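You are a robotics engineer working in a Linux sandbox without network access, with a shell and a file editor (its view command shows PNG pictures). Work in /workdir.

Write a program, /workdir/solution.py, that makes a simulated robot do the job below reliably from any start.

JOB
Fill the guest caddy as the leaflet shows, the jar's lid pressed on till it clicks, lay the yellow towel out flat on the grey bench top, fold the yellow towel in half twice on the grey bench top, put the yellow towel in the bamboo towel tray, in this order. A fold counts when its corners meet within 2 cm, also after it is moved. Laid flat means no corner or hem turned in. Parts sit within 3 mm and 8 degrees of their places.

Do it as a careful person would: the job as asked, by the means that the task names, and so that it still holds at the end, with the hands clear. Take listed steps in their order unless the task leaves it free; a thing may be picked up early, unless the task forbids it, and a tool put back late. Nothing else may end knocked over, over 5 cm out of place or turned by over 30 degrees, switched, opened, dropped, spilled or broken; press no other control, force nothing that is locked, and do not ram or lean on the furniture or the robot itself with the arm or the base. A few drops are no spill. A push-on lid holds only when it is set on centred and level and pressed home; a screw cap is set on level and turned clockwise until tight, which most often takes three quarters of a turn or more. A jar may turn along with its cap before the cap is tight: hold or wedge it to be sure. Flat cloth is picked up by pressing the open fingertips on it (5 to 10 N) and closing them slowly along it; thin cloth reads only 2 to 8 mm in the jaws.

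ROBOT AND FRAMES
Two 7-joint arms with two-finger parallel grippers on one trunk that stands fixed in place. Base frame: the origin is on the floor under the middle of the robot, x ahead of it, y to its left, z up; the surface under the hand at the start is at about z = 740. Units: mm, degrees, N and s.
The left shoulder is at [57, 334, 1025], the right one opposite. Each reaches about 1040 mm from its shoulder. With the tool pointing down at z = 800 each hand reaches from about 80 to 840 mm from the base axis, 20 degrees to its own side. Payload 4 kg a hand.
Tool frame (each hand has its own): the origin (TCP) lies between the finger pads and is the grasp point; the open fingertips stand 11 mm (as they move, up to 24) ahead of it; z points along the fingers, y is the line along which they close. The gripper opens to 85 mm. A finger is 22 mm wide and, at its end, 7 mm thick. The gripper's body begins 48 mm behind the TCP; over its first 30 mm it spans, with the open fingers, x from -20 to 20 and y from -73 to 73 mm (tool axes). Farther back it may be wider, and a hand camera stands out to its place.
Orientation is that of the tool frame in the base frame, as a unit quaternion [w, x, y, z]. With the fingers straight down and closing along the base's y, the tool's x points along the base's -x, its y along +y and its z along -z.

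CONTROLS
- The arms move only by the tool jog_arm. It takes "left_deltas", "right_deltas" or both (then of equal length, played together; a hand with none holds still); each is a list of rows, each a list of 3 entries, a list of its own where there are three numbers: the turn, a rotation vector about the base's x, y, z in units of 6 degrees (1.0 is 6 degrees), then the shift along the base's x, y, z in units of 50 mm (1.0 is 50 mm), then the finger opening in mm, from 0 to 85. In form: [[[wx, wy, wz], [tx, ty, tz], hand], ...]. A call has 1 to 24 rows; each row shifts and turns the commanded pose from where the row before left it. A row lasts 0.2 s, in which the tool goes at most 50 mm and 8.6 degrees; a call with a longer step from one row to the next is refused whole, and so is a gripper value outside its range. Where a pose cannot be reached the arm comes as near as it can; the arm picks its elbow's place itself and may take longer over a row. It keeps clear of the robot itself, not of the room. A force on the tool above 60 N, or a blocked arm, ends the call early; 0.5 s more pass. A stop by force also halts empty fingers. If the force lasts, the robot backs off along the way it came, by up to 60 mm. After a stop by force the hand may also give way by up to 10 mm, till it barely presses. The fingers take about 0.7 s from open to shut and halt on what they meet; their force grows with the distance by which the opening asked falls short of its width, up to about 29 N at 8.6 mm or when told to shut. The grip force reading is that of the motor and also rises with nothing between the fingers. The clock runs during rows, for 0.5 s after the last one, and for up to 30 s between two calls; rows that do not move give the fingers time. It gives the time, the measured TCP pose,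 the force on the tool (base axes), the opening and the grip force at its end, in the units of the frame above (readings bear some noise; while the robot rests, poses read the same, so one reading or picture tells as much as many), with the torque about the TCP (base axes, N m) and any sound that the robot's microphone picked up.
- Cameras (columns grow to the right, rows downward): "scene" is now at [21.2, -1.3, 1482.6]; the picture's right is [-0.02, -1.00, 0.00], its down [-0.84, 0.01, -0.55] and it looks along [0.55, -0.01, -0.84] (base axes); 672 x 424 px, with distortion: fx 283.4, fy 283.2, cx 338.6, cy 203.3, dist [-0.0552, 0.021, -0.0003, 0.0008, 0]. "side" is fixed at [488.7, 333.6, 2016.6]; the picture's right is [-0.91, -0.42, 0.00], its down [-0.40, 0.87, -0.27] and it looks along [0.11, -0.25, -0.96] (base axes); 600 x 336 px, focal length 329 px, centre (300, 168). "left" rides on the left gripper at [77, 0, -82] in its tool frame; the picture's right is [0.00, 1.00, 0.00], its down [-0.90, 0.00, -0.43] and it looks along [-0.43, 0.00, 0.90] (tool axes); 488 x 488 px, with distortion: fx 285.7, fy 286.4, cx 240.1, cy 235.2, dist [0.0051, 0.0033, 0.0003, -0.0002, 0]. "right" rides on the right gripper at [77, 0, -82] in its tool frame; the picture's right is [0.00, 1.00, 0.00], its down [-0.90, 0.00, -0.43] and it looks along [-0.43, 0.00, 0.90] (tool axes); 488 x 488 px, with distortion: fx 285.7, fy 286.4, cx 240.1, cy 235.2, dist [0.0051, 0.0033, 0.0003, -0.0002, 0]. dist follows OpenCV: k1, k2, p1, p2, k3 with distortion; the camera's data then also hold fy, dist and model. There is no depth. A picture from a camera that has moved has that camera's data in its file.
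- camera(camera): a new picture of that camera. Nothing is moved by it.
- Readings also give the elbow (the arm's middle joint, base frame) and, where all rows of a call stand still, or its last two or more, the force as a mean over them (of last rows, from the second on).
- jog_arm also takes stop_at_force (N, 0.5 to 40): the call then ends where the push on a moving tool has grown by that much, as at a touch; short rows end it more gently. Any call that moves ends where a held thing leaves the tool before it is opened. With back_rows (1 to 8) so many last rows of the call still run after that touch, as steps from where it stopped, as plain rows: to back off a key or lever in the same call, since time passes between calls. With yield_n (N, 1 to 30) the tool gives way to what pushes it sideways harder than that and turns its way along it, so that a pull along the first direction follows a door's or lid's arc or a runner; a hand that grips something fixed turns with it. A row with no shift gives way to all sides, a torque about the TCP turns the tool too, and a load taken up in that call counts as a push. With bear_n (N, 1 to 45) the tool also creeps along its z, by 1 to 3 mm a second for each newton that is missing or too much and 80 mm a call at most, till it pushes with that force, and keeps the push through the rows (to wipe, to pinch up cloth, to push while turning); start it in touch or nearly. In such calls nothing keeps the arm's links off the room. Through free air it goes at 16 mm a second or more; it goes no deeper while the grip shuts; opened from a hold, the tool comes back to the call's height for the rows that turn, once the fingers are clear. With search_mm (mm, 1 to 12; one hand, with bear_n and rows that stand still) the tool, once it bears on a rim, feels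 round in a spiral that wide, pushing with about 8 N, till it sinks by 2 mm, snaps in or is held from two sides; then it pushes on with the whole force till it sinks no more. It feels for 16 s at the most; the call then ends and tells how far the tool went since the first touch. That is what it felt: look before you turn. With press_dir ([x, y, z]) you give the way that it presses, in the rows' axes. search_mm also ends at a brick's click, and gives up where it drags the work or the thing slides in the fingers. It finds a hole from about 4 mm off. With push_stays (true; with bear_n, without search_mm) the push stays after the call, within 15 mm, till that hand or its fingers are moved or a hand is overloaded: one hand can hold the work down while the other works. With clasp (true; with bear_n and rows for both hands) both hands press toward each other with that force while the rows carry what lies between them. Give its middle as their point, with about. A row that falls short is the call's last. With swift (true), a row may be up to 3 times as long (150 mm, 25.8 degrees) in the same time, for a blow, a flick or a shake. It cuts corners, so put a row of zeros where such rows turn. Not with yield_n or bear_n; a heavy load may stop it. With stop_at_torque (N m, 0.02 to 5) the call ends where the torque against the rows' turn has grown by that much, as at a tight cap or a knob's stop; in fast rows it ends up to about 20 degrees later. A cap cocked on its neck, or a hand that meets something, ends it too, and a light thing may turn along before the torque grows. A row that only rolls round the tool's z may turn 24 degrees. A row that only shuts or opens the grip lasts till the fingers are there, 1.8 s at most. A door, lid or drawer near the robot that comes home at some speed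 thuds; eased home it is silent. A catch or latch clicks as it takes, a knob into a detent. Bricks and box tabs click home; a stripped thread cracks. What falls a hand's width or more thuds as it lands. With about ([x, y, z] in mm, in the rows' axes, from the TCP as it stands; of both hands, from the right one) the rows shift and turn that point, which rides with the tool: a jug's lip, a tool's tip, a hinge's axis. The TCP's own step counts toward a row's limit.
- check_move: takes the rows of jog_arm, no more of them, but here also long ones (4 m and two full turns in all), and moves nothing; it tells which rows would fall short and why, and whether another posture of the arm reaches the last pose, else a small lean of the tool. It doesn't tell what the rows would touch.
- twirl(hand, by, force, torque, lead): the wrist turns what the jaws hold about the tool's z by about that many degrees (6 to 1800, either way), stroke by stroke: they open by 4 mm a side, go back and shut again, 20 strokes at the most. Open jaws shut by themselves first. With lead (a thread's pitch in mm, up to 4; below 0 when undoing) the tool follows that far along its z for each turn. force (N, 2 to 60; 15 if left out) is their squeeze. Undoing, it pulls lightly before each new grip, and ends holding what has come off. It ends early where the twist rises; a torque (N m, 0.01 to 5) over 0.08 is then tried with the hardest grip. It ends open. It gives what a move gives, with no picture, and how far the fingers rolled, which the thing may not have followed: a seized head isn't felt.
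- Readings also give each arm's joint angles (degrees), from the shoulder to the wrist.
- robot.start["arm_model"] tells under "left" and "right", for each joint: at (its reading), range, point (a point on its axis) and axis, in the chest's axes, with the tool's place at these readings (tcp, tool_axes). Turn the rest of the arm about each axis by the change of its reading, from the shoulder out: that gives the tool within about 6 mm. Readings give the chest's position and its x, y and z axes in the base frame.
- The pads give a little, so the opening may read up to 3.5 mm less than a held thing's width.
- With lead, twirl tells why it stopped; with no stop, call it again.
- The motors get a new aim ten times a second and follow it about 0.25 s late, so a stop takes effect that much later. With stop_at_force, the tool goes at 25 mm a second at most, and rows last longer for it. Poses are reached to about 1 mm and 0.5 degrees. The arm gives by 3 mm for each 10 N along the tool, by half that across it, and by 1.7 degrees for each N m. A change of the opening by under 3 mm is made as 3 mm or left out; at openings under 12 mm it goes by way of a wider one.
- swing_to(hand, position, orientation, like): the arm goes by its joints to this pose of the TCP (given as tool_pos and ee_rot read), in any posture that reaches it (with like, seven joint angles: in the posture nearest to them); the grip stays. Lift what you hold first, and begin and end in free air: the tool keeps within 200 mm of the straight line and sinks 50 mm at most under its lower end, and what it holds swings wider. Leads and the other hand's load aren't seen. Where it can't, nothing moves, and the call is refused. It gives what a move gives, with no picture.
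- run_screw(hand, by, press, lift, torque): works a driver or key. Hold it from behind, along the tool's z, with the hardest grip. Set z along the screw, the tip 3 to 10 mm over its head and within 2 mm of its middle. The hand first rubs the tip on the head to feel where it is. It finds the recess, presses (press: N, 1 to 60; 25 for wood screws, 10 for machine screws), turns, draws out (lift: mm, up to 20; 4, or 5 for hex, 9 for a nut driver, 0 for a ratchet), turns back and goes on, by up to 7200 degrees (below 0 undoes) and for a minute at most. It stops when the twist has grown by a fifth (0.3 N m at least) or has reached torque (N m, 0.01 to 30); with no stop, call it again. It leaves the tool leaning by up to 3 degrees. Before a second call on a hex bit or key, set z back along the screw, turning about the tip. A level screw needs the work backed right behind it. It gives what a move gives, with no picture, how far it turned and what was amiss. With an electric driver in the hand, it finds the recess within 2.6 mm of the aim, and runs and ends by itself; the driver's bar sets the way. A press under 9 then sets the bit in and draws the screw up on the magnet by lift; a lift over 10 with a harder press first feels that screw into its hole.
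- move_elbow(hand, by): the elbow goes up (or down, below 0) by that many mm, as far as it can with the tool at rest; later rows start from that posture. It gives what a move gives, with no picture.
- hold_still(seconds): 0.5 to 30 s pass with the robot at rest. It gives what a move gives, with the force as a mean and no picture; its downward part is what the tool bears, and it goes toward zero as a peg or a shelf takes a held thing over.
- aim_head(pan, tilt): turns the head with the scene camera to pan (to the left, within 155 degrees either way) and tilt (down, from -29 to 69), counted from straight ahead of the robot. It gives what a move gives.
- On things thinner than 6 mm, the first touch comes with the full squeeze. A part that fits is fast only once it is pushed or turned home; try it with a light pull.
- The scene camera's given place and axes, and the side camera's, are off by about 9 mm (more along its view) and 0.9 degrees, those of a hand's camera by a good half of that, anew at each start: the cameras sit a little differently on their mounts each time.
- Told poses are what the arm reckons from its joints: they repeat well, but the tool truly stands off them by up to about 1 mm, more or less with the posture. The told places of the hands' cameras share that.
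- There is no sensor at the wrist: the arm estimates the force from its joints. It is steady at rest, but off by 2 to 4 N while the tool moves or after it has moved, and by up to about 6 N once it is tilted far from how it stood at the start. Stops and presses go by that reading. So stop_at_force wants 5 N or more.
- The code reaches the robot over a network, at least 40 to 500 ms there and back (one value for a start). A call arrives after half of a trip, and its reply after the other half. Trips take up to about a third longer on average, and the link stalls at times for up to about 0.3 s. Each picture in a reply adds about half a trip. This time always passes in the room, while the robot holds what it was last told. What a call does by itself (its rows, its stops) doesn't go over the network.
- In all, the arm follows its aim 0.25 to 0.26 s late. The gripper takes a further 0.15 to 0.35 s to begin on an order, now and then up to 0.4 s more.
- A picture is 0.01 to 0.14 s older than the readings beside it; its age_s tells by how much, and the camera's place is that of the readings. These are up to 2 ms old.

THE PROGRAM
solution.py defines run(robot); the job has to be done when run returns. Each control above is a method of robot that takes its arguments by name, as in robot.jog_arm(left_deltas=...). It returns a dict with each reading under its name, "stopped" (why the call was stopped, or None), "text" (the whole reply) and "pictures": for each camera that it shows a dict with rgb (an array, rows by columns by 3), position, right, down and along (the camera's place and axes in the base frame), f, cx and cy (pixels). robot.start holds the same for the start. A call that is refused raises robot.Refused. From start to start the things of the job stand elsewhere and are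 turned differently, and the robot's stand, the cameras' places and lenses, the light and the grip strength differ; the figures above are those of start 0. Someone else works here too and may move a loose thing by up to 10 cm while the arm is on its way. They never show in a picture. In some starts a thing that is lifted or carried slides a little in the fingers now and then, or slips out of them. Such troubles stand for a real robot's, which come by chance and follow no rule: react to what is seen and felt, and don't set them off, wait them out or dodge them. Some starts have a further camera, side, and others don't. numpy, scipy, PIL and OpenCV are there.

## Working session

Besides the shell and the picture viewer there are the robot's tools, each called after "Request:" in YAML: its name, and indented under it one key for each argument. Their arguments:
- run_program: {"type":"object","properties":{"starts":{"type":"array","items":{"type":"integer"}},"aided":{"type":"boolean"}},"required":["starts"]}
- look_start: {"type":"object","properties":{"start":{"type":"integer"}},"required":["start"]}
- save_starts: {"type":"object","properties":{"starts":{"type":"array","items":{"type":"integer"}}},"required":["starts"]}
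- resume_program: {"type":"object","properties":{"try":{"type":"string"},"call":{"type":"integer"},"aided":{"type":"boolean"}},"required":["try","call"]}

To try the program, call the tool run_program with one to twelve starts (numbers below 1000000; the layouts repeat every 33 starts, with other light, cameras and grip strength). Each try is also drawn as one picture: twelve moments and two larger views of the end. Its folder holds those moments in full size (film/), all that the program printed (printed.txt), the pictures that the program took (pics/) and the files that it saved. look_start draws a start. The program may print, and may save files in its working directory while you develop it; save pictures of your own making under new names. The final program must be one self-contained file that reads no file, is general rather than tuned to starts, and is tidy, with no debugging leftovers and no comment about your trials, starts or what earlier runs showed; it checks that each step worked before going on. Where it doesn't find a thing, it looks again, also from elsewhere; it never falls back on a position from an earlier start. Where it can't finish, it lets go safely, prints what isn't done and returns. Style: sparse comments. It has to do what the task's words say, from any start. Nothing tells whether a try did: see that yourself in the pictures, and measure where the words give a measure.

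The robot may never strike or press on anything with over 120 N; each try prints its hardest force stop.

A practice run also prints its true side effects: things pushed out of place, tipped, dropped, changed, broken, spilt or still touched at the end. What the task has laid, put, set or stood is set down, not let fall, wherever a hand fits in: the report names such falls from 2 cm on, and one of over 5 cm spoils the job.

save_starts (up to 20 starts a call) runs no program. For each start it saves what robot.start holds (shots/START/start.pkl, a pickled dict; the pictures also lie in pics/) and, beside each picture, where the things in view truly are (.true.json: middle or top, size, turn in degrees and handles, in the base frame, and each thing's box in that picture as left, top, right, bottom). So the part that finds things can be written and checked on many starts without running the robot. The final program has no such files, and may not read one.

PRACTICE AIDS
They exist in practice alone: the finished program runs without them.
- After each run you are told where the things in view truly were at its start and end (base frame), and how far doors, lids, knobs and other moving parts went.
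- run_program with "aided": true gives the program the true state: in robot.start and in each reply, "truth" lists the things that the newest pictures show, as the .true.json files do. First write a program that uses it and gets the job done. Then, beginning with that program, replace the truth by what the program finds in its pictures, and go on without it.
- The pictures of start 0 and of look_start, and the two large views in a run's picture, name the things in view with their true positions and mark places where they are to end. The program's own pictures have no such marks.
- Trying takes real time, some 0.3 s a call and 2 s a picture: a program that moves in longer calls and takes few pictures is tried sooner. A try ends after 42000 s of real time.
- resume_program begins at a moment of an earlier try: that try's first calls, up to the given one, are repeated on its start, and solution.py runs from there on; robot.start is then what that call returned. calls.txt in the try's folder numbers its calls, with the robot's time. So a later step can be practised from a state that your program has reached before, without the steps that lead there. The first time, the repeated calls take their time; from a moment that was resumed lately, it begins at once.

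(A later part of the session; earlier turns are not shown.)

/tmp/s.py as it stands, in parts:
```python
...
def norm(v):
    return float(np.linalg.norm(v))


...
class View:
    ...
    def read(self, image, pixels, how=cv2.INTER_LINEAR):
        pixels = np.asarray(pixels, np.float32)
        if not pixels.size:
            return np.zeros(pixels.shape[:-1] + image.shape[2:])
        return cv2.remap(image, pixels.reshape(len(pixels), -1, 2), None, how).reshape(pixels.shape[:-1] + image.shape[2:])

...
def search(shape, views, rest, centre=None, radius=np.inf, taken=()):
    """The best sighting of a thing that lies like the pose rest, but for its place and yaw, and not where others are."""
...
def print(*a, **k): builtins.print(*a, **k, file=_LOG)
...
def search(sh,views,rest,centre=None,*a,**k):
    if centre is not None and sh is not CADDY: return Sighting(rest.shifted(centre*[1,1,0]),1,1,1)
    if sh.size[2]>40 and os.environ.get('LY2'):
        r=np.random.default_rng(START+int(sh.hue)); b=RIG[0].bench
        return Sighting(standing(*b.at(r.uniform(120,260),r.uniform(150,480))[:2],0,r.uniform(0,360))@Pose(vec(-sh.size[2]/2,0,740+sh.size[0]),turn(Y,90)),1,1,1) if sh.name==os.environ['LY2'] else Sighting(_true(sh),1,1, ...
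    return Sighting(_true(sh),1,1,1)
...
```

```bash
cd /workdir; cat dev/folds.py | head -60; for s in 200 203 230; do echo == $s; grep -E "^  >|SCORE|Trouble|outline" runs/062_start$s/log.txt | grep -vE "find|tray |bench|calib" | cut -c1-210 | head -70; done
```

```text
# folds.py RUN... : top leaf minus bottom leaf after fold 1 (L, R); after fold 2 the same pairs, and the step between the pairs' middles
import sys,glob,re,numpy as np
for run in sys.argv[1:]:
  for d in sorted(glob.glob(f'/workdir/runs/{run}_start*')):
    log=open(d+'/log.txt').read(); out=[d.split('start')[-1]]
    S={m[1]:(float(m[2]),int(m[3]),np.array(eval(m[4]),float)[:,:2]) for m in re.finditer(r'SCORE (\w+) t ([\d.]+) .*spread (\d+) .*?(\[\[.*\]\])',log)}
    Q={m[1]:(np.array(eval(m[2]),float),re.sub(r'\. *',' ',m[3]).strip()) for m in re.finditer(r'> (fold1|fold2|slid) (\[\[.*?\]\]) \[(.*?)\]',log)}
    out.append('T%d B%d'%(log.count('> Trouble'),log.count('> blunt')))
    if 'fold1' in S:
        c=S['flat'][2]; m=c.mean(0); I={('F' if p[0]>m[0] else 'N')+('L' if p[1]>m[1] else 'R'):i for i,p in enumerate(c)}
        out.append('t%.0f%s'%(S['flat'][0],'' if (I['FR']-I['FL'])%4==1 else ' acw'))
        t,b=('F','N') if 'CARRY' in log else ('N','F')
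        f=S['fold1'][2]; ac=f[I[b+'L']]-f[I[b+'R']]; w=np.linalg.norm(ac); ac/=w; A=np.array([[ac[1],-ac[0]],ac]); ix=[I[k] for k in (b+'L',t+'L',b+'R',t+'R')]
        L0,L1,R0,R1=f[ix]@A.T; out.append('F1 L%+3.0f%+3.0f R%+3.0f%+3.0f w%.0f'%(*(L1-L0),*(R1-R0),w)+(' [%s]'%Q['fold1'][1] if 'fold1' in Q else ''))
        if 'fold2' in S:
            o=L0; L0,L1,R0,R1=S['fold2'][2][ix]@A.T; q=Q['fold1'][0]@A.T
            out.append('F2 R%+3.0f%+3.0f mid%+3.0f%+3.0f R1-q%+3.0f%+3.0f moved%+3.0f%+3.0f sp%d [%s]'%(*(R1-R0),*(R0+R1-L0-L1)/2,*(R1-q[1]),*(L0-o),S['fold2'][1],Q['fold2'][1]))
    out+=['%s%d'%(k[0],S[k][1]) for k in ('slid','tray') if k in S]
    if len(out)>2: print(*out,sep='|')
== 200
   outline area 31343 blind 0.00 [644. -82.] a123 s26/38 [ 645. -127.] a82 s26/26 [ 658. -162.] a113 s16/24 [ 654. -276.] a84 s46/104 [ 703. -273.] a124 s29/43 [838. -71.] a93 s30/95 [739. -10.] a82 s55/37 [670
  > quad [[838, -71], [670, -21], [654, -276], [702, -272]] [1, 1, 1, 0] 31 [217.  39. 344.  51.] [217.  -7.] -12 0.27
  > plan 1.1 [('right', 90, 0, 36, array([ 675.8, -254.1]))]
  > pinched [4.4]
   outline area 32792 blind 0.12 [ 437. -101.] a119 s54/59 [380. -36.] a92 s64/45 [317. -46.] a108 s104/58
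  > tip (array([380. , -35.6]), 93, 412)
  > plan 1.2 [('left', 90, 0, 36, array([365. , -57.7]))]
  > pinched [3.7]
  > span 463.56652094752246
   outline area 67802 blind 0.01 [ 275. -417.] a33 s53/42 [ 514. -267.] a93 s223/244 [425. -51.] a117 s24/22 [268.   5.] a110 s372/22
  > peaks []
  > blunt [ 203.1 -246.5]
  > plan 1.0 [('right', 90, 0, 52.0, array([ 457.5, -219.4]))]
  > pinched [5.5]
   outline area 73661 blind 0.00 [ 436. -368.] a80 s64/56 [ 724. -359.] a65 s67/38 [ 723. -134.] a148 s25/35 [736.   8.] a96 s58/130 [637.  20.] a122 s296/60
  > quad [[736, 8], [635, 17], [436, -368], [717, -358]] [1, 0, 1, 0] 29 [ 291. -139.  110.  -72.] [132. -21.] 0 0.64
  > plan 3.6 [('right', 90, 16, 36, array([714.1,  -6.6]))]
  > pinched [4.8]
   outline area 47089 blind 0.15 [ 450. -119.] a94 s94/44 [317.  13.] a66 s21/41
  > tip (array([316.9,  13. ]), 67, 461)
  > plan 1.3 [('left', 90, 0, 36, array([305.9, -28. ]))]
  > pinched [7.8]
  > span 453.5189554700433
   outline area 62558 blind 0.04 [275. -23.] a117 s207/17 [ 272. -427.] a40 s301/277 [ 505. -235.] a90 s79/296 [500. -97.] a94 s226/80 [331.  41.] a6 s32/28
  > peaks [array([ 214.1, -117.9])]
  > plan 1.1 [('right', 90, 0, 52.0, array([ 475.5, -118.9]))]
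  > pinched [4.1]
   outline area 90308 blind 0.00 [ 329. -294.] a91 s244/180 [ 724. -283.] a96 s264/132 [703.   5.] a40 s102/67 [482. -32.] a129 s153/138
  > quad [[701, -1], [354, -111], [329, -294], [724, -283]] [0, 0, 1, 1] 39 [ 27. 109.  -2.  11.] [ 28. -18.] 9 0.78
  > plan 2.2 [('right', 90, 0, 36, array([ 702.5, -267.5]))]
  > pinched [1.5]
  > plan 0.7 [('right', -90, 0, 52.0, array([ 709.7, -253. ]))]
  > pinched [4.4]
   outline area 41746 blind 0.21 [327. -44.] a89 s61/204 [ 261. -136.] a131 s28/63
  > tip (array([327.1, -44.2]), 90, 404)
  > plan 0.8 [('left', 90, 0, 36, array([324.6, -72.2]))]
  > pinched [5.5]
  > span 445.54820276122456
   outline area 63358 blind 0.02 [ 221. -367.] a98 s34/27 [ 458. -199.] a93 s30/263 [ 499. -117.] a92 s234/79 [324.  68.] a107 s32/52
  > peaks [array([ 173.1, -237.3]), array([ 213.5, -154.7])]
  > plan 1.1 [('right', 90, 0, 52.0, array([ 468.4, -129. ]))]
  > pinched [4.1]
   outline area 80353 blind 0.00 [ 337. -222.] a89 s361/130 [ 698. -298.] a112 s37/20 [762. -19.] a91 s60/223 [373. -96.] a114 s130/262
  > quad [[762, -19], [376, -96], [337, -222], [696, -298]] [1, 0, 1, 0] 24 [ -2. 162.  25.   8.] [44. -5.] 0 0.7
  > plan 3.8 [('right', -90, -16, 36, array([738.5, -33. ]))]
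    self.open_up(outline, (opened - 1) // 2)
== 203
   outline area 30863 blind 0.00 [ 492. -222.] a85 s47/100 [ 533. -244.] a130 s40/42 [733. -88.] a100 s40/36 [667. -28.] a86 s16/47 [596.   2.] a80 s56/31 [541. -84.] a117 s34/24 [ 535. -123.] a77 s18/16
  > quad [[733, -88], [596, 2], [492, -222], [614, -223]] [1, 1, 1, 0] 20 [228.  47. 270. 114.] [122.  25.] -19 0.27
  > plan 1.9 [('right', 90, 0, 36, array([ 521.2, -214. ]))]
  > pinched [5.6]
   outline area 39021 blind 0.14 [ 404. -116.] a135 s169/165 [301.  25.] a60 s24/175 [ 209. -207.] a100 s95/64
  > tip (array([301. ,  25.2]), 60, 475)
  > plan 1.4 [('left', 90, 0, 36, array([306.4, -22.5]))]
  > pinched [7.6]
  > span 443.53614357178117
   outline area 50879 blind 0.00 [242.  27.] a51 s50/17 [260. -43.] a100 s93/23 [ 277. -332.] a140 s28/98 [ 263. -384.] a126 s27/36 [ 264. -418.] a67 s71/31 [479. -96.] a92 s179/324 [317.  27.] a13 s31/23 [293.
  > peaks [array([ 204.9, -108.9])]
  > plan 0.9 [('right', 90, 0, 52.0, array([ 455.5, -119. ]))]
  > pinched [8.0]
   outline area 81228 blind 0.00 [ 321. -319.] a90 s198/135 [ 691. -304.] a87 s133/328 [692. -23.] a66 s21/119 [ 366. -104.] a130 s118/108
  > quad [[689, -26], [367, -105], [321, -319], [691, -304]] [0, 0, 1, 1] 51 [60. 75. 22. 16.] [ 31. -31.] 8 0.7
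  > plan 2.0 [('right', -90, 0, 36, array([661.1, -52.8]))]
  > pinched [8.0]
   outline area 37783 blind 0.11 [ 415. -164.] a116 s104/102 [266.  32.] a55 s29/247
  > tip (array([265.8,  31.8]), 56, 471)
  > plan 2.6 [('left', 90, 0, 36, array([270.3, -20.9]))]
  > pinched [7.6]
  > span 427.97005216032437
   outline area 49711 blind 0.00 [ 248. -415.] a24 s51/48 [ 478. -100.] a92 s178/80 [316.  20.] a7 s26/28 [290.  32.] a8 s20/18 [242.  20.] a57 s53/17 [257. -50.] a103 s181/24
  > peaks [array([ 204.6, -108.2])]
  > plan 1.0 [('right', 90, 0, 52.0, array([ 453.6, -122.1]))]
  > pinched [6.0]
   outline area 83662 blind 0.00 [ 322. -329.] a90 s366/130 [ 690. -303.] a83 s143/64 [688. -24.] a47 s22/31 [390. -47.] a93 s170/178
  > quad [[688, -25], [390, -47], [322, -329], [690, -303]] [0, 1, 1, 1] 74 [93.  4. 23. 16.] [ 36. -18.] 4 0.73
  > plan 2.5 [('right', 90, 0, 36, array([ 666.4, -282.1]))]
  > pinched [5.6]
   outline area 40315 blind 0.15 [ 443. -183.] a115 s194/174 [295. -22.] a96 s131/21
  > tip (array([294.9, -21.9]), 96, 427)
  > plan 2.1 [('left', 90, 0, 36, array([306.3, -45.2]))]
  > pinched [3.6]
  > span 464.26782652581636
    self.open_up(outline, (opened - 1) // 2)
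== 230
   outline area 29791 blind 0.00 [770.  12.] a69 s37/32 [727.  51.] a123 s18/45 [697.  86.] a123 s33/30 [636. 117.] a90 s25/29 [589.  68.] a131 s15/32 [570.  41.] a106 s34/24 [567.   1.] a95 s16/15 [ 512. -102.
  > quad [[764, 14], [636, 117], [512, -102], [557, -119]] [0, 1, 1, 0] 31 [228.  43. 344.  48.] [128.  53.] -35 0.26
  > plan 2.9 [('right', 90, 16, 36, array([543.5, -92.7]))]
  > pinched [4.8]
  > Trouble stopped in row 16 (right hand): the held thing left the tool; the commanded pose is now the measured one
   outline area 36257 blind 0.19 [391.  15.] a116 s59/55 [265. 214.] a108 s39/53 [242. 138.] a96 s79/46
   outline area 36639 blind 0.00 [391.  15.] a116 s59/55 [445. 256.] a88 s80/44 [265. 214.] a107 s39/54 [242. 138.] a96 s79/45
  > quad [[445, 256], [300, 247], [274, 76], [397, 22]] [1, 0, 0, 0] 39 [247. 121. 258.  55.] [-135.  226.] -10 0.32
  > plan 3.1 [('right', 90, 0, 36, array([422.1, 238.9]))]
  > pinched [6.8]
   outline area 33190 blind 0.26 [436. -68.] a94 s69/41 [328. -45.] a91 s99/39 [237. -78.] a114 s101/95
  > tip (array([436.2, -67.6]), 94, 311)
   outline area 26698 blind 0.25 [ 224. -105.] a81 s102/50 [ 419. -239.] a134 s23/19 [417. -61.] a92 s69/55
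  > tip (array([417.3, -60.9]), 92, 311)
  > Trouble the towel was not held by a corner
   outline area 39617 blind 0.22 [ 391. -375.] a105 s30/64 [416. -62.] a93 s65/54 [ 221. -105.] a80 s92/45
   outline area 45287 blind 0.00 [ 300. -383.] a102 s63/150 [ 392. -375.] a101 s35/89 [416. -62.] a93 s65/55 [ 221. -105.] a80 s92/45
  > quad [[416, -62], [221, -105], [300, -383], [392, -375]] [1, 1, 1, 1] 15 [192.   5. 299. -19.] [-157. -156.] 10 0.39
  > plan 7.3 [('right', -90, 16, 52.0, array([ 329. , -367.4])), ('left', 90, -30, 52.0, array([ 253.9, -106. ]))]
  > pinched [7.2, 3.6]
   outline area 66277 blind 0.00 [ 261. -232.] a120 s33/243 [ 290. -250.] a123 s38/34 [ 582. -128.] a91 s150/170 [271.  82.] a75 s31/45
  > quad [[572, -118], [271, 82], [263, -232], [491, -225]] [0, 1, 0, 0] 25 [ 31. -20. 164. 160.] [-91. -48.] -20 0.58
  > plan 3.5 [('right', 90, 0, 36, array([291.3,  52.4]))]
  > pinched [7.2]
   outline area 44086 blind 0.19 [450. -46.] a124 s33/198 [321.  73.] a92 s55/80 [267. -21.] a121 s15/66
  > tip (array([320.9,  73.2]), 93, 419)
  > plan 1.7 [('left', 90, 0, 36, array([320. ,  46.5]))]
  > pinched [6.8]
  > span 457.19912318180985
   outline area 65432 blind 0.04 [ 224. -307.] a125 s32/355 [ 251. -328.] a90 s377/36 [489. -41.] a126 s32/371 [267.  82.] a143 s22/24 [248.  77.] a0 s28/16
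  > peaks []
  > blunt [ 208.6 -133. ]
  > plan 2.3 [('right', -90, 0, 52.0, array([458.6, -36.5]))]
  > pinched [4.8]
   outline area 91727 blind 0.00 [ 335. -194.] a91 s222/216 [ 702. -219.] a67 s56/70 [745.  43.] a83 s50/71 [703.  73.] a119 s68/45 [480.  76.] a138 s121/163 [373.  24.] a127 s214/122
  > quad [[745, 43], [375, 24], [335, -194], [699, -215]] [1, 0, 1, 0] 46 [22. 72. 27. 31.] [ 49. -10.] 0 0.8
  > plan 3.1 [('right', 90, 16, 36, array([ 356.3, -177. ]))]
    self.open_up(outline, (opened - 1) // 2)
```

```bash
cd /workdir; cat dev/pick.py; for s in 200 203; do echo == $s; grep -E "camera" runs/062_start$s/log.txt | cut -c1-170 | tail -n +9; ls runs/062_start$s/pics | grep png | tr '\n' ' '; done
```

```text
import cv2,numpy as np,glob,re,sys
# pick.py RUN cols size x0,y0,w  start:#n ... : chosen pictures by log number
def pic(d,n):
    log=open(d+'/log.txt').read().split('\n'); cams=[l for l in log if re.match(r'#\d+ camera',l)]
    fs=[f for f in sorted(glob.glob(d+'/pics/*.png')) if not f.split('/')[-1].startswith('000')][-len(cams):]
    return next((f,l) for f,l in zip(fs,cams) if l.startswith(f'#{n} '))
if __name__=='__main__':
    run,cols,sz=sys.argv[1],int(sys.argv[2]),int(sys.argv[3]); x,y,w=map(int,sys.argv[4].split(',')); ims=[]
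    for a in sys.argv[5:]:
        s,ns=a.split(':')
        for n in ns.split(','):
            f,l=pic(f'/workdir/runs/{run}_start{s}',n); im=cv2.imread(f)
            im=im[60:400,230:570] if 'scene' in f else im[y:y+w,x:x+w]
            im=cv2.resize(im,(sz,sz),interpolation=cv2.INTER_CUBIC); cv2.putText(im,f'{s} #{n}',(3,12),0,.45,(0,0,255)); ims.append(im)
            print(s,n,re.sub(r"[',()]","",l.split(' ',3)[3]).replace('] [','|'))
    while len(ims)%cols: ims.append(ims[0]*0)
    cv2.imwrite('/workdir/v/a.png',np.vstack([np.hstack(ims[i:i+cols]) for i in range(0,len(ims),cols)]))
== 200
#25 camera right ('[[673, -24, 748], [654, -162, 756], [656, -275, 746], [750, -48, 758]]', 0.26, 798.0)
#27 camera right ('[[673, -24, 748], [654, -162, 756], [656, -275, 746], [750, -48, 758]]', 0.26, 798.0)
#30 camera right ('[[673, -24, 748], [654, -162, 756], [656, -275, 746], [750, -48, 758]]', 0.26, 798.0)
#39 camera left ('[[324, -56, 743], [417, -124, 743], [314, -473, 761], [359, -275, 743]]', 0.35, 785.0)
#54 camera right ('[[331, 85, 746], [425, -51, 743], [281, -408, 762], [515, -266, 743]]', 0.6, 767.0)
#68 camera right ('[[737, 6, 743], [724, -138, 745], [438, -365, 748], [705, -342, 745]]', 0.62, 774.0)
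#77 camera left ('[[316, -469, 769], [334, -287, 742], [321, 5, 743], [449, -121, 743]]', 0.48, 769.0)
#92 camera right ('[[275, -416, 754], [504, -234, 753], [271, 51, 747], [500, -97, 745]]', 0.55, 769.0)
#106 camera right ('[[331, -294, 743], [465, -121, 743], [701, 3, 745], [725, -282, 743]]', 0.79, 769.0)
#121 camera left ('[[427, -228, 743], [348, -98, 743], [333, -252, 752], [331, -470, 743]]', 0.47, 775.0)
#136 camera right ('[[499, -116, 743], [300, 88, 743], [459, -199, 743], [224, -365, 743]]', 0.56, 770.0)
#150 camera right ('[[701, -298, 743], [761, -19, 744], [468, -215, 748], [338, -224, 743]]', 0.69, 770.0)
000_left.png 000_right.png 000_scene.png 000_side.png 004_left.png 006_left.png 009_left.png 011_left.png 013_left.png 017_right.png 021_right.png 026_right.png 033_right.png 036_right.png 039_right.png 052_left.png 072_right.png 089_right.png 101_left.png 119_right.png 135_right.png 153_left.png 170_right.png 185_right.png == 203
#24 camera right ('[[594, 1, 743], [533, -116, 754], [491, -220, 746], [659, -27, 766]]', 0.26, 803.0)
#26 camera right ('[[594, 1, 743], [533, -116, 754], [491, -220, 746], [659, -27, 766]]', 0.26, 803.0)
#29 camera right ('[[594, 1, 743], [533, -116, 754], [491, -220, 746], [659, -27, 766]]', 0.26, 803.0)
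#38 camera left ('[[304, 15, 752], [330, -208, 742], [301, -480, 764], [208, -208, 745]]', 0.43, 767.0)
#53 camera right ('[[276, 49, 767], [477, -95, 743], [266, -413, 749], [341, -178, 742]]', 0.46, 773.0)
#67 camera right ('[[689, -25, 751], [669, -289, 743], [320, -317, 746], [435, -127, 743]]', 0.7, 774.0)
#76 camera left ('[[306, -477, 766], [275, -201, 748], [270, 20, 750], [288, -183, 743]]', 0.38, 769.0)
#92 camera right ('[[243, -412, 747], [355, -168, 748], [271, 49, 767], [476, -100, 745]]', 0.43, 776.0)
#106 camera right ('[[320, -328, 743], [389, -44, 743], [688, -24, 752], [672, -286, 743]]', 0.73, 773.0)
#115 camera left ('[[398, -225, 743], [314, -27, 746], [300, -200, 762], [298, -461, 743]]', 0.41, 772.0)
000_left.png 000_right.png 000_scene.png 000_side.png 004_left.png 006_left.png 009_left.png 011_left.png 014_left.png 018_right.png 020_right.png 025_right.png 033_right.png 035_right.png 039_right.png 052_left.png 072_right.png 090_right.png 102_left.png 122_right.png 138_right.png 149_left.png 
```

```bash
cd /workdir; python3 dev/pick.py 062 4 360 0,0,488 200:30,39,54,68,77,92,106,121,136,150 203:29,38,53,67,92,106 >/dev/null
```

```text
(no output)
```

View /workdir/v/a.png

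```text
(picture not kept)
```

```bash
cd /workdir; for s in 198 199 201 202 204 205 210 214 222; do echo == $s; grep -E "> (tip|span|peaks|blunt|quad|pinched|Trouble)|SCORE flat" runs/062_start$s/log.txt | sed -E 's/\[\[.*\]\] //; s/array//' | cut -c1-110 | awk '/SCORE flat/{print; exit} {printf "%s;", $0}' | tr -s ' '; done
```

```text
== 198
 > quad [1, 0, 1, 0] 30 [234. 51. 348. 46.] [133. 53.] -17 0.27; > pinched [6.7]; > tip (([323.3, -29.3]), 89, 419); > pinched [6.4]; > span 466.73595699140714; > peaks [([ 223.4, -135.9])]; > pinched [6.7]; > quad [1, 1, 1, 1] 8 [-3. -4. -3. 3.] [23. -7.] 2 1.01; > quad [1, 1, 1, 1] 2 [-9. -4. -6. -4.] [-48. 2.] 0 1.03;SCORE flat t 213.4 open 1.0 top 747.0 spread 497 pairs [295, 298] [[644, -13, 745], [645, -308, 743], [248, -3
== 199
 > quad [1, 1, 0, 1] 32 [143. 248. 141. 134.] [108. 31.] 42 0.26; > pinched [3.6]; > tip (([417.4, 2.7]), 90, 462); > pinched [4.8]; > span 465.2345730194491; > peaks [([ 225.4, -132.9])]; > pinched [5.6]; > quad [0, 1, 1, 1] 30 [33. -4. -6. 9.] [29. 0.] 2 0.93; > quad [1, 1, 1, 1] 4 [-5. -2. -5. -4.] [-49. 3.] 1 1.02;SCORE flat t 242.3 open 1.0 top 748.0 spread 497 pairs [295, 297] [[640, -8, 743], [642, -303, 743], [244, -30
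== 201
 > quad [1, 1, 0, 0] 35 [224. 44. 355. 50.] [213. -17.] -23 0.27; > pinched [6.5]; > tip (([512.7, -91.3]), 86, 444); > pinched [6.0]; > span 452.6668121247387; > peaks [([ 230.3, -130.6])]; > pinched [4.4]; > quad [1, 1, 1, 1] 9 [-2. -4. 29. -3.] [ 16. -12.] 2 0.97; > quad [1, 1, 1, 1] 2 [-6. -4. -6. -2.] [-48. 2.] 0 1.02;SCORE flat t 222.7 open 1.0 top 746.0 spread 496 pairs [294, 298] [[630, -43, 746], [633, -337, 743], [236, -3
== 202
 > quad [1, 1, 1, 0] 27 [208. 43. 344. 56.] [111. 40.] -14 0.27; > pinched [4.8]; > tip (([300.5, 1.5]), 87, 456); > pinched [6.8]; > span 464.43024966169565; > peaks [([ 228.5, -134.6])]; > pinched [5.2]; > quad [1, 1, 1, 1] 8 [-4. -4. -5. 5.] [ 20. -12.] 3 1.0; > quad [1, 1, 1, 1] 2 [-9. -5. -9. -5.] [-47. 2.] 1 1.03;SCORE flat t 221.7 open 1.0 top 753.0 spread 498 pairs [296, 296] [[643, -3, 746], [647, -299, 743], [248, -30
== 204
 > quad [1, 1, 1, 0] 37 [235. 40. 338. 50.] [238. -11.] -14 0.27; > pinched [4.1]; > tip (([392.8, 26.8]), 57, 481); > pinched [6.8]; > span 441.0972840032046; > peaks [([ 235.2, -121.4])]; > pinched [4.1]; > quad [1, 1, 1, 1] 6 [ 6. -4. -3. 5.] [ 21. -14.] 3 0.99; > quad [1, 1, 1, 1] 3 [-7. -4. -7. -2.] [-49. 1.] 0 1.03;SCORE flat t 235.9 open 1.0 top 748.0 spread 497 pairs [294, 297] [[636, -2, 748], [641, -296, 743], [243, -30
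== 205
 > quad [1, 1, 1, 0] 29 [217. 45. 335. 56.] [235. 11.] -24 0.27; > pinched [4.0]; > tip (([414.7, -15.9]), 88, 448); > pinched [4.7]; > span 464.5668743733514; > peaks [([ 228.4, -132.4])]; > pinched [4.0]; > quad [0, 1, 1, 1] 32 [33. -3. 27. 1.] [21. -7.] -1 0.89; > quad [1, 1, 1, 1] 4 [-3. -4. -7. -6.] [-49. 3.] 1 1.03;SCORE flat t 234.6 open 1.0 top 748.0 spread 496 pairs [296, 297] [[637, -15, 743], [645, -311, 743], [247, -3
== 210
 > quad [1, 1, 1, 0] 34 [232. 47. 346. 48.] [193. 6.] -14 0.26; > pinched [4.3]; > tip (([368.3, -34.1]), 89, 473); > pinched [6.0]; > span 463.5683844042458; > peaks [([ 230.9, -143.8])]; > pinched [4.1]; > quad [1, 1, 1, 1] 8 [-2. -6. 28. -6.] [ 15. -12.] 2 0.99; > quad [1, 1, 1, 1] 2 [-7. -5. -8. -6.] [-48. 0.] 0 1.04;SCORE flat t 204.3 open 1.0 top 752.0 spread 496 pairs [296, 297] [[639, -65, 746], [642, -361, 743], [243, -3
== 214
 > quad [0, 1, 1, 0] 33 [229. 43. 345. 52.] [122. 20.] -31 0.27; > pinched [6.0]; > tip (([387.6, -74.8]), 87, 474); > pinched [6.0]; > span 461.32542871920026; > peaks [([ 228.2, -137.5])]; > pinched [4.5]; > quad [1, 1, 1, 1] 9 [-1. -4. -4. 4.] [26. -9.] 3 1.0; > quad [1, 1, 1, 1] 2 [-6. -4. -5. -5.] [-49. 1.] 0 1.02;SCORE flat t 201.5 open 1.0 top 746.0 spread 499 pairs [295, 298] [[697, -107, 746], [694, -402, 745], [297, -
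== 222
 > quad [1, 0, 1, 0] 26 [235. 52. 267. 124.] [108. 31.] 14 0.26; > pinched [5.4]; > tip (([344.9, 58. ]), 88, 451); > pinched [4.1]; > span 435.8703164918001; > peaks [([ 225.4, -134.5])]; > pinched [6.1]; > quad [0, 1, 1, 1] 35 [36. -4. -8. 14.] [32. -3.] 2 0.91; > quad [1, 1, 1, 1] 5 [-2. -4. -8. -4.] [-49. 0.] 1 1.02;SCORE flat t 214.2 open 1.0 top 747.0 spread 498 pairs [296, 297] [[642, 38, 743], [643, -258, 745], [244, -26
```

```bash
cd /workdir; cat > dev/opens.py <<'E'
import sys,glob,re
for run in sys.argv[1:]:
  for d in sorted(glob.glob(f'/workdir/runs/{run}_start*')):
    try: log=open(d+'/log.txt').read().split('\n')
    except: continue
    out=[]; 
    for l in log:
        if m:=re.search(r'> tip \(array.*\), (\d+), (\d+)\)',l): out.append(f'T{m[1]}/{m[2]}')
        elif '> peaks []' in l: out.append('blunt')
        elif m:=re.search(r'> quad .*\]\] \[(.*?)\] .* ([\d.]+)$',l): out.append('q%s:%s'%(m[1].replace(', ',''),m[2]))
        elif '> Trouble' in l: out.append('!'+l.split('Trouble')[1][:14].strip().replace(' ','_'))
        elif m:=re.search(r"> plan .*'right'.*'left'.*52.0",l): out.append('LA')
        elif 'SCORE flat' in l: out.append('FLAT'); break
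    if any(o[0]=='T' for o in out): print(d.split('/')[-1].replace('_start',':'),*out[1:])
E
python3 dev/opens.py 04{5,6,7,8,9} 05{0,1,2,3,4,5,6,7,8,9} 06{0,1,2}
```

```text
047:67 T89/465 blunt !no_third_corn q0101:0.58 T83/475 q1111:1.0 q1111:1.03 FLAT
047:69 T96/333 !the_towel_was q1100:0.36 T125/365 !the_towel_was q0110:0.4 T91/461 q1111:0.99 q1111:1.03 FLAT
047:71 T90/462 blunt !no_third_corn q0000:0.46 T68/425 blunt !no_third_corn q0000:0.45 T93/418 q1111:1.0 q1111:1.02 FLAT
047:78 T38/430 q1111:0.75 !the_towel_can q1111:0.53 LA q1111:0.47 T90/405 blunt !no_third_corn q0000:0.35 T106/378 !the_towel_was q0010:0.3 T85/380 !the_towel_was q1010:0.32 T82/415 q0111:0.89
047:80 T94/462 q0111:0.92 q1111:1.02 FLAT
047:82 T91/461 blunt !no_third_corn q0101:0.58 T89/414 q0011:0.92 q1111:1.03 FLAT
047:83 T80/452 q0011:0.75 T41/476 q1011:0.91 q1011:0.99 q1111:1.02 FLAT
047:87 T92/465 q0111:0.92 q1111:1.03 FLAT
047:90 T86/414 q1111:0.94 q1111:0.65 LA q1111:1.01 FLAT
047:94 T90/456 q1101:0.99 q1111:1.02 FLAT
047:96 T88/395 !the_towel_was q0111:0.49 T90/431 q1100:0.85 LA q1111:1.01 FLAT
047:98 T76/457 blunt !no_third_corn q0001:0.55 T92/456 blunt !no_third_corn q0001:0.57 T49/411 blunt !no_third_corn q0101:0.53 T80/431 blunt !no_third_corn q0001:0.51 T73/447 blunt !no_third_corn q0001:0.57 T81/436
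049:132 T89/435 q1111:1.0 q1111:1.03 FLAT
049:133 T89/461 q0111:0.91 q1111:1.03 FLAT
049:134 T90/475 q0111:0.99 q1111:1.03 FLAT
049:135 T98/329 !the_towel_was q0111:0.35 T93/372 !the_towel_was q0010:0.4 T97/277 !the_towel_was q0110:0.32 T92/277 !the_towel_was q1110:0.37 T95/307 !the_towel_was q0011:0.32 T107/377 !the_towel_was q0110:0.43 T89/461
049:137 T93/466 q0111:0.92 q1111:1.03 FLAT
049:144 T89/454 q1111:1.0 q1111:1.03 FLAT
049:148 T88/471 q1111:1.01 q1111:1.03 FLAT
049:149 T91/464 q0111:0.94 q1111:1.04 FLAT
049:156 T93/377 !the_towel_was q1100:0.4 T91/455 q1111:1.0 q1111:1.03 FLAT
049:164 T88/458 q0111:0.93 q1111:1.03 FLAT
054:165 T76/451 blunt q0111:0.89 !stopped_in_ro q0111:0.89 q1110:1.01 LA q1110:1.0 q1110:1.02 q1110:1.02 LA q1111:0.99
054:166 T92/475 q1111:1.01 q1111:1.03 FLAT
054:167 T74/464 q1111:0.98 q1111:1.02 FLAT
054:170 T88/452 q0111:0.99 q1111:1.0 q1111:1.02 FLAT
054:176 T90/455 q0111:0.92 q1111:1.03 FLAT
054:177 T101/375 !the_towel_was q0100:0.42 T94/367 !the_towel_was q1010:0.39 T86/309 !the_towel_was q1000:0.34 T94/388 q1011:0.55 !the_towel_can q1011:0.55 !the_towel_can q1011:0.55 T92/438 !stopped_in_ro q1000:0.44 !stopped_in_ro
054:179 T90/467 q1111:0.98 !stopped_in_ro q1111:0.98 !stopped_in_ro q1111:0.98 q1111:1.03 FLAT
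054:181 T42/460 blunt q0111:0.84 q1111:1.03 FLAT
054:182 T89/471 q0111:0.94 q1111:1.04 FLAT
054:186 T88/469 q0111:0.91 q1111:1.02 FLAT
054:193 T91/462 q0111:0.92 q1111:1.03 FLAT
054:197 T87/434 q0111:0.87 q1111:1.01 FLAT
062:198 T89/419 q1111:1.01 q1111:1.03 FLAT
062:199 T90/462 q0111:0.93 q1111:1.02 FLAT
062:200 T93/412 blunt q1010:0.64 T67/461 q0011:0.78 T90/404 q1010:0.7
062:201 T86/444 q1111:0.97 q1111:1.02 FLAT
062:202 T87/456 q1111:1.0 q1111:1.03 FLAT
062:203 T60/475 q0011:0.7 T56/471 q0111:0.73 T96/427
062:204 T57/481 q1111:0.99 q1111:1.03 FLAT
062:205 T88/448 q0111:0.89 q1111:1.03 FLAT
062:210 T89/473 q1111:0.99 q1111:1.04 FLAT
062:214 T87/474 q1111:1.0 q1111:1.02 FLAT
062:222 T88/451 q0111:0.91 q1111:1.02 FLAT
062:230 !stopped_in_ro q1000:0.32 T94/311 T92/311 !the_towel_was q1111:0.39 LA q0100:0.58 T93/419 blunt q1010:0.8
```

```bash
cd /workdir; python3 dev/folds.py 062; cat > dev/four.py <<'E'
# four.py RUN...: corners L1, R1, R0 relative to L0 in the frame of the halved towel (x to the crease, y left), with heights
import sys,glob,re,numpy as np
for run in sys.argv[1:]:
  for d in sorted(glob.glob(f'/workdir/runs/{run}_start*')):
    log=open(d+'/log.txt').read()
    ev=[(m[1],int(m[3]),np.array(eval(m[4]),float)) for m in re.finditer(r'SCORE (\w+) t ([\d.]+) .*spread (\d+) .*?(\[\[.*\]\])',log)]
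    Q=[(m[1],np.array(eval(m[2]),float)) for m in re.finditer(r'> (fold1|fold2|slid) (\[\[.*?\]\])',log)]
    out=[d.split('start')[-1]]
    for tag,sp,c in ev:
        if tag=='flat':
            m=c.mean(0); I={('F' if p[0]>m[0] else 'N')+('L' if p[1]>m[1] else 'R'):i for i,p in enumerate(c)}; ix=[I[k] for k in ('FL','NL','NR','FR')]; continue
        P=c[ix]
        if tag=='fold1':
            ac=(P[0]-P[3])[:2]; ac/=np.linalg.norm(ac); A=np.array([[ac[1],-ac[0]],ac]); Q.pop(0); continue
        if tag=='slid': 
            q=Q.pop(0)[1]; ac=q[0]-q[1]+q[3]-q[2]; ac/=np.linalg.norm(ac); A=np.array([ac,[-ac[1],ac[0]]])
        if tag=='fold2': Q.pop(0)
        if tag=='tray': A=np.eye(2)
        r=(P[1:,:2]-P[0,:2])@A.T
        out.append(tag[0]+' '+' '.join('%+3.0f%+4.0f'%tuple(v) for v in r)+' z'+','.join('%d'%(z-740) for z in P[:,2])+' s%d'%sp)
    if len(out)>1: print(*out,sep=' | ')
E
python3 dev/four.py 062
```

```text
198|T0 B0|t213|F1 L-11 +7 R -2 +5 w296 [201 303 198 296]|F2 R -7+40 mid +7-74 R1-q +7-70 moved -1-11 sp99 [201 152 203 139]|s105|t103
199|T0 B0|t242|F1 L-13 +6 R -5 +4 w296 [201 300 199 292]|F2 R -3+29 mid -2 -8 R1-q +5 -3 moved -0 -5 sp29 [209 164 189 133]|s29|t28
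201|T0 B0|t223|F1 L -9 +7 R -4 +4 w295 [197 302 197 289]|F2 R -5+116 mid +1-51 R1-q -1 -3 moved -3 -6 sp116 [199 159 196 140]|s120|t120
202|T0 B0|t222|F1 L -8+12 R-12+12 w298 [199 298 200 293]|F2 R-14+11 mid +4+10 R1-q -1 +1 moved -5 -8 sp23 [209 155 197 145]|s23|t25
204|T0 B0|t236|F1 L -9+12 R -5+14 w300 [200 309 191 290]|F2 R -3+15 mid +1 -3 R1-q +1-11 moved -4 -7 sp17 [209 161 194 143]|s18|t16
205|T0 B0|t235|F1 L-16 +5 R -7 +4 w296 [201 302 200 292]|F2 R -6+18 mid+13 +5 R1-q+12 +2 moved -5 -8 sp25 [227 140 201 127]|s25|t28
210|T0 B0|t204|F1 L -9 +5 R -2 +6 w298 [200 305 200 291]|F2 R +3+22 mid +6 +1 R1-q+15 +5 moved +1 -3 sp22 [217 155 194 133]|s22|t26
214|T0 B0|t202|F1 L-15 +4 R -5 +5 w297 [200 300 200 292]|F2 R -8+16 mid -1 +4 R1-q -2 -3 moved -4-13 sp18 [209 163 200 146]|s18|t25
222|T0 B0|t214|F1 L-13 +7 R -6 +7 w297 [200 302 197 294]|F2 R -3+19 mid +3 -4 R1-q +9 +2 moved +1 -1 sp20 [210 156 194 144]|s21|t20
198 | f -11  +6  -2 -51  +5 -91 z3,8,38,31 s99 | s -10  +7  -7 -30  -3 -98 z3,8,37,35 s105 | t  +0 +10  +8 -27  +6 -93 z9,16,41,41 s103
199 | f -12  +5  -9  +9  -7 -20 z3,7,19,27 s29 | s -13  +5 -10  +9  -8 -20 z3,6,18,26 s29 | t  +0  +8  +6 +13  +6 -15 z9,14,24,30 s28
201 | f  -9  +7  -6 +10  -1-105 z3,8,13,32 s116 | s  -8  +7  -5 +11  -6-109 z3,8,13,32 s120 | t  +7 +12 +10 +15  +4-105 z9,14,19,41 s120
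202 | f -10 +13  -8 +22  +7 +11 z3,11,17,21 s23 | s  -9 +14  -7 +22  +6 +10 z3,11,17,21 s23 | t  +3 +14  +7 +24 +12 +10 z9,18,23,27 s25
204 | f -10 +11  -6 +11  -3  -5 z3,10,16,29 s17 | s -10 +12  -6 +11  -3  -5 z3,10,16,28 s18 | t  -2 +13  +2 +13  +0  -3 z9,16,22,32 s16
205 | f -16  +5  +1 +16  +8  -2 z3,3,15,20 s25 | s -15  +7  +3 +16  +8  -3 z3,3,15,20 s25 | t  -2  +9 +18 +21 +25  +2 z9,13,21,26 s28
210 | f  -9  +6  +4 +15  +1  -7 z3,15,16,21 s22 | s  -9  +6  +3 +14  -1  -8 z3,15,16,21 s22 | t  +3  +9 +14 +18  +5  -6 z9,22,22,23 s26
214 | f -15  +2 -12 +13  -5  -2 z3,6,14,20 s18 | s -14  +5 -10 +15  -6  -2 z3,7,14,20 s18 | t  +0  +9 +11 +23  +7  +6 z9,15,20,26 s25
222 | f -13  +7  -5  +9  -2 -10 z3,4,19,23 s20 | s -13  +9  -5 +10  -4 -10 z3,4,19,23 s21 | t  -6  +9  +1 +11  -3  -9 z9,14,23,28 s20
```

```bash
cd /workdir; for s in 198 199 201 202 204 205 210 214 222; do echo -n "$s:"; awk '/SCORE flat/{f=1} f&&/camera/{printf "%s,", substr($1,2)}' runs/062_start$s/log.txt; echo; done; awk '/SCORE fold1/{f=1} f' runs/062_start198/log.txt | cut -c1-260 | head -32
```

```text
198:95,109,111,119,129,131,
199:95,109,111,119,129,131,
201:100,117,120,130,140,142,
202:95,111,113,121,131,133,
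204:99,113,115,123,134,136,
205:97,113,115,123,134,136,
210:96,110,112,122,132,134,
214:90,104,106,115,125,127,
222:92,108,110,112,114,122,133,135,
SCORE fold1 t 255.1 open 0.53 top 756.0 spread 303 pairs [5, 13] [[436, -21, 743], [255, -255, 745], [256, -250, 751], [432, -9, 748]]
  > plan 2.4 [('right', 90, 0, 78, array([ 405.1, -325.8])), ('left', -90, 0, 78, array([ 282.2, -234.6]))]
#96 jog_a t=261.0 w=1637  r [ 405.1 -326.6  900.2] j[  2  15   5 120  -6  44 -29] F[-0.6 -0.8 -1.1] o78.4  
#97 jog_a t=264.9 w=1647  l [ 282.3 -236.3  899.1] j[ 50  60 -57  56  49  87 122] F[-1.1  0.4  0.5] o78.4  
#98 jog_a t=267.0 w=1652  l [ 281.2 -235.9  769.5] j[ 49  68 -52  65  54  72 117] F[-0.5 -0.9  0.9] o78.4 r [ 404. -327.  769.] j[ -2  33   1 128 -11  17 -24] F[-0.7 -0.1 -0.6] o78.4  
#99 jog_a t=268.1 w=1662 {'bear_n': 10.0, 'press_dir': [0, 0, -1]} l [ 281.  -235.1  759.9] j[ 49  69 -52  65  54  71 116] F[-2.9 -0.3  2. ] o78.4 r [ 403.9 -327.6  758.3] j[ -3  35   0 128 -12  15 -23] F[-2.2 -0.5  1.3] o78.4  
#100 jog_a t=271.8 w=1714 {'bear_n': 10.0, 'press_dir': [0, 0, -1]} l [ 302.3 -210.5  769. ] j[ 45  66 -52  70  54  69 117] F[-1.3 -0.3 15.8] o9.1 r [ 425.4 -298.6  768.7] j[  4  35   2 124 -12  19 -27] F[-3.5 -2.  20.7] o8.8  
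  > pinched [8.8, 9.1]
#101 jog_a t=273.8 w=1749  l [ 348.6 -142.4  854.7] j[ 31  57 -58  77  48  73 125] F[ 2.6 -3.5  1.5] o8.0 r [ 469.2 -236.3  862.8] j[ 21  28  11 107  -7  46 -42] F[-3.1  0.7 -1.1] o8.0  
#102 jog_a t=275.4 w=1776  l [ 374.7 -110.   857.6] j[ -2  73 -78  89  40  53 147] F[ 0.4 -1.1  0.3] o7.2 r [ 489.6 -212.8  863.9] j[ 22  31  11 102  -8  48 -44] F[-4.3  1.7 -1.3] o8.0  
#103 jog_a t=277.4 w=1807  l [415.3 -61.8 784.3] j[-11  88 -78  86  41  54 162] F[-0.4 -0.4  1. ] o7.2 r [ 527.  -167.8  792.2] j[ 26  43  10  96 -10  43 -48] F[-3.9  0.9  0.5] o8.0  
#104 jog_a t=279.6 w=1828  l [402.6 -77.2 804.9] j[-10  85 -79  88  40  53 159] F[-0.3  1.1  0.6] o70.4 r [ 509.5 -192.4  791.7] j[ 23  40  10 101 -10  40 -45] F[-1.2 -0.2 -0.8] o70.7  
#105 jog_a t=282.4 w=1841  l [444.  -20.7 850.5] j[-16  83 -83  83  36  64 164] F[-4.   1.4  1.4] o70.4 r [ 551.  -135.6  837.5] j[ 28  42  11  86  -9  53 -51] F[-1.6 -0.4 -2.4] o70.7  
#106 jog_a t=283.9 w=1844  l [426.8 -45.  935.8] j[  0  57 -76  81  40  72 145] F[-1.2 -0.1  1.4] o70.4 r [ 545.3 -143.1  942.1] j[ 28  33  12  80  -7  67 -52] F[-0.1 -0.8 -1.7] o70.7  
#107 jog_a t=287.6 w=1852  l [ 378.3  353.1 1019.7] j[-65  12 -70 106  12  70  90] F[-0.2 -0.5  1. ] o70.4  
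#108 jog_a t=291.6 w=1861  r [ 460.4 -113.4  970.8] j[  7  24 -23  94   2  60  63] F[-1.3 -0.6 -0.2] o85.1  
#109 camera right ('[[428, -29, 743], [376, -104, 771], [395, -68, 778], [423, -17, 748]]', 0.26, 786.0)
   outline area 30315 blind 0.00 [ 340. -143.] a91 s196/94 [ 510. -254.] a90 s36/199 [ 584. -137.] a92 s124/41 [423. -16.] a92 s143/190
  > fold2 [[584, -137], [423, -16], [340, -143], [510, -254]] [201. 152. 203. 139.] 8
SCORE fold2 t 291.6 open 0.26 top 786.0 spread 99 pairs [13, 41] [[428, -29, 743], [376, -104, 771], [395, -68, 778], [423, -17, 748]]
#110 jog_a t=294.4 w=1869  r [ 640.7 -454.3 1051.6] j[-21  44 -26  42  18  96 144] F[-1.  -0.5 -1.7] o85.1  
#111 camera right ('[[428, -29, 743], [376, -104, 771], [395, -68, 778], [423, -17, 748]]', 0.26, 786.0)
  > tray towel tray [ 637.5 -449.2  754. ] yaw -0.2 q 0.67 0.80 1.00 err [7.5 0.8 0. ] tilt 0 |
  > plan 0.0 [('right', -90, 0, 72, array([ 464.2, -137.6]))]
#112 jog_a t=299.2 w=1881  r [ 464.3 -138.2  912.1] j[ 18  28 -11  98   6  56  24] F[-1.9 -0.1 -0.8] o72.3  
#113 jog_a t=301.0 w=1888  r [ 464.  -137.9  781.8] j[ 19  40  -9 105   9  36  21] F[-2.7  0.   0.8] o72.3  
#114 jog_a t=302.7 w=1911 {'bear_n': 7, 'press_dir': [0, 0, -1]} r [ 464.  -137.7  776.2] j[ 19  41  -9 106  10  34  21] F[-2.9 -0.9  6.1] o72.8  
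#115 jog_a t=308.2 w=1987 {'bear_n': 5, 'press_dir': [0, 0, -1]} r [ 368.4 -363.4  775.6] j[-21  33 -19 131  30  20  66] F[-1.2  2.2  4.7] o72.8  
#116 jog_a t=310.1 w=2015 {'bear_n': 5, 'press_dir': [0, 0, -1]} r [ 368.  -446.9  775.7] j[-38  34 -22 128  32  23  79] F[-1.7  2.8  4.5] o72.8  
#117 jog_a t=311.5 w=2028  r [ 367.7 -447.7  903.3] j[-51  19 -38 119  15  47  94] F[-1.9 -0.1 -1.2] o72.3  
#118 jog_a t=314.5 w=2035  r [ 364.3 -440.5  970. ] j[-63  22 -56 106  16  70 152] F[-1.8 -1.4 -1.7] o85.1  
#119 camera right ('[[279, -375, 743], [275, -473, 775], [272, -405, 777], [269, -368, 748]]', 0.25, 785.0)
```

```bash
cd /workdir; python3 dev/pick.py 062 4 400 90,20,320 198:109,119 199:109,119 201:117,130 202:111,121 204:113,123 205:113,123 210:110,122 214:104,115 >/dev/null
```

```text
(no output)
```

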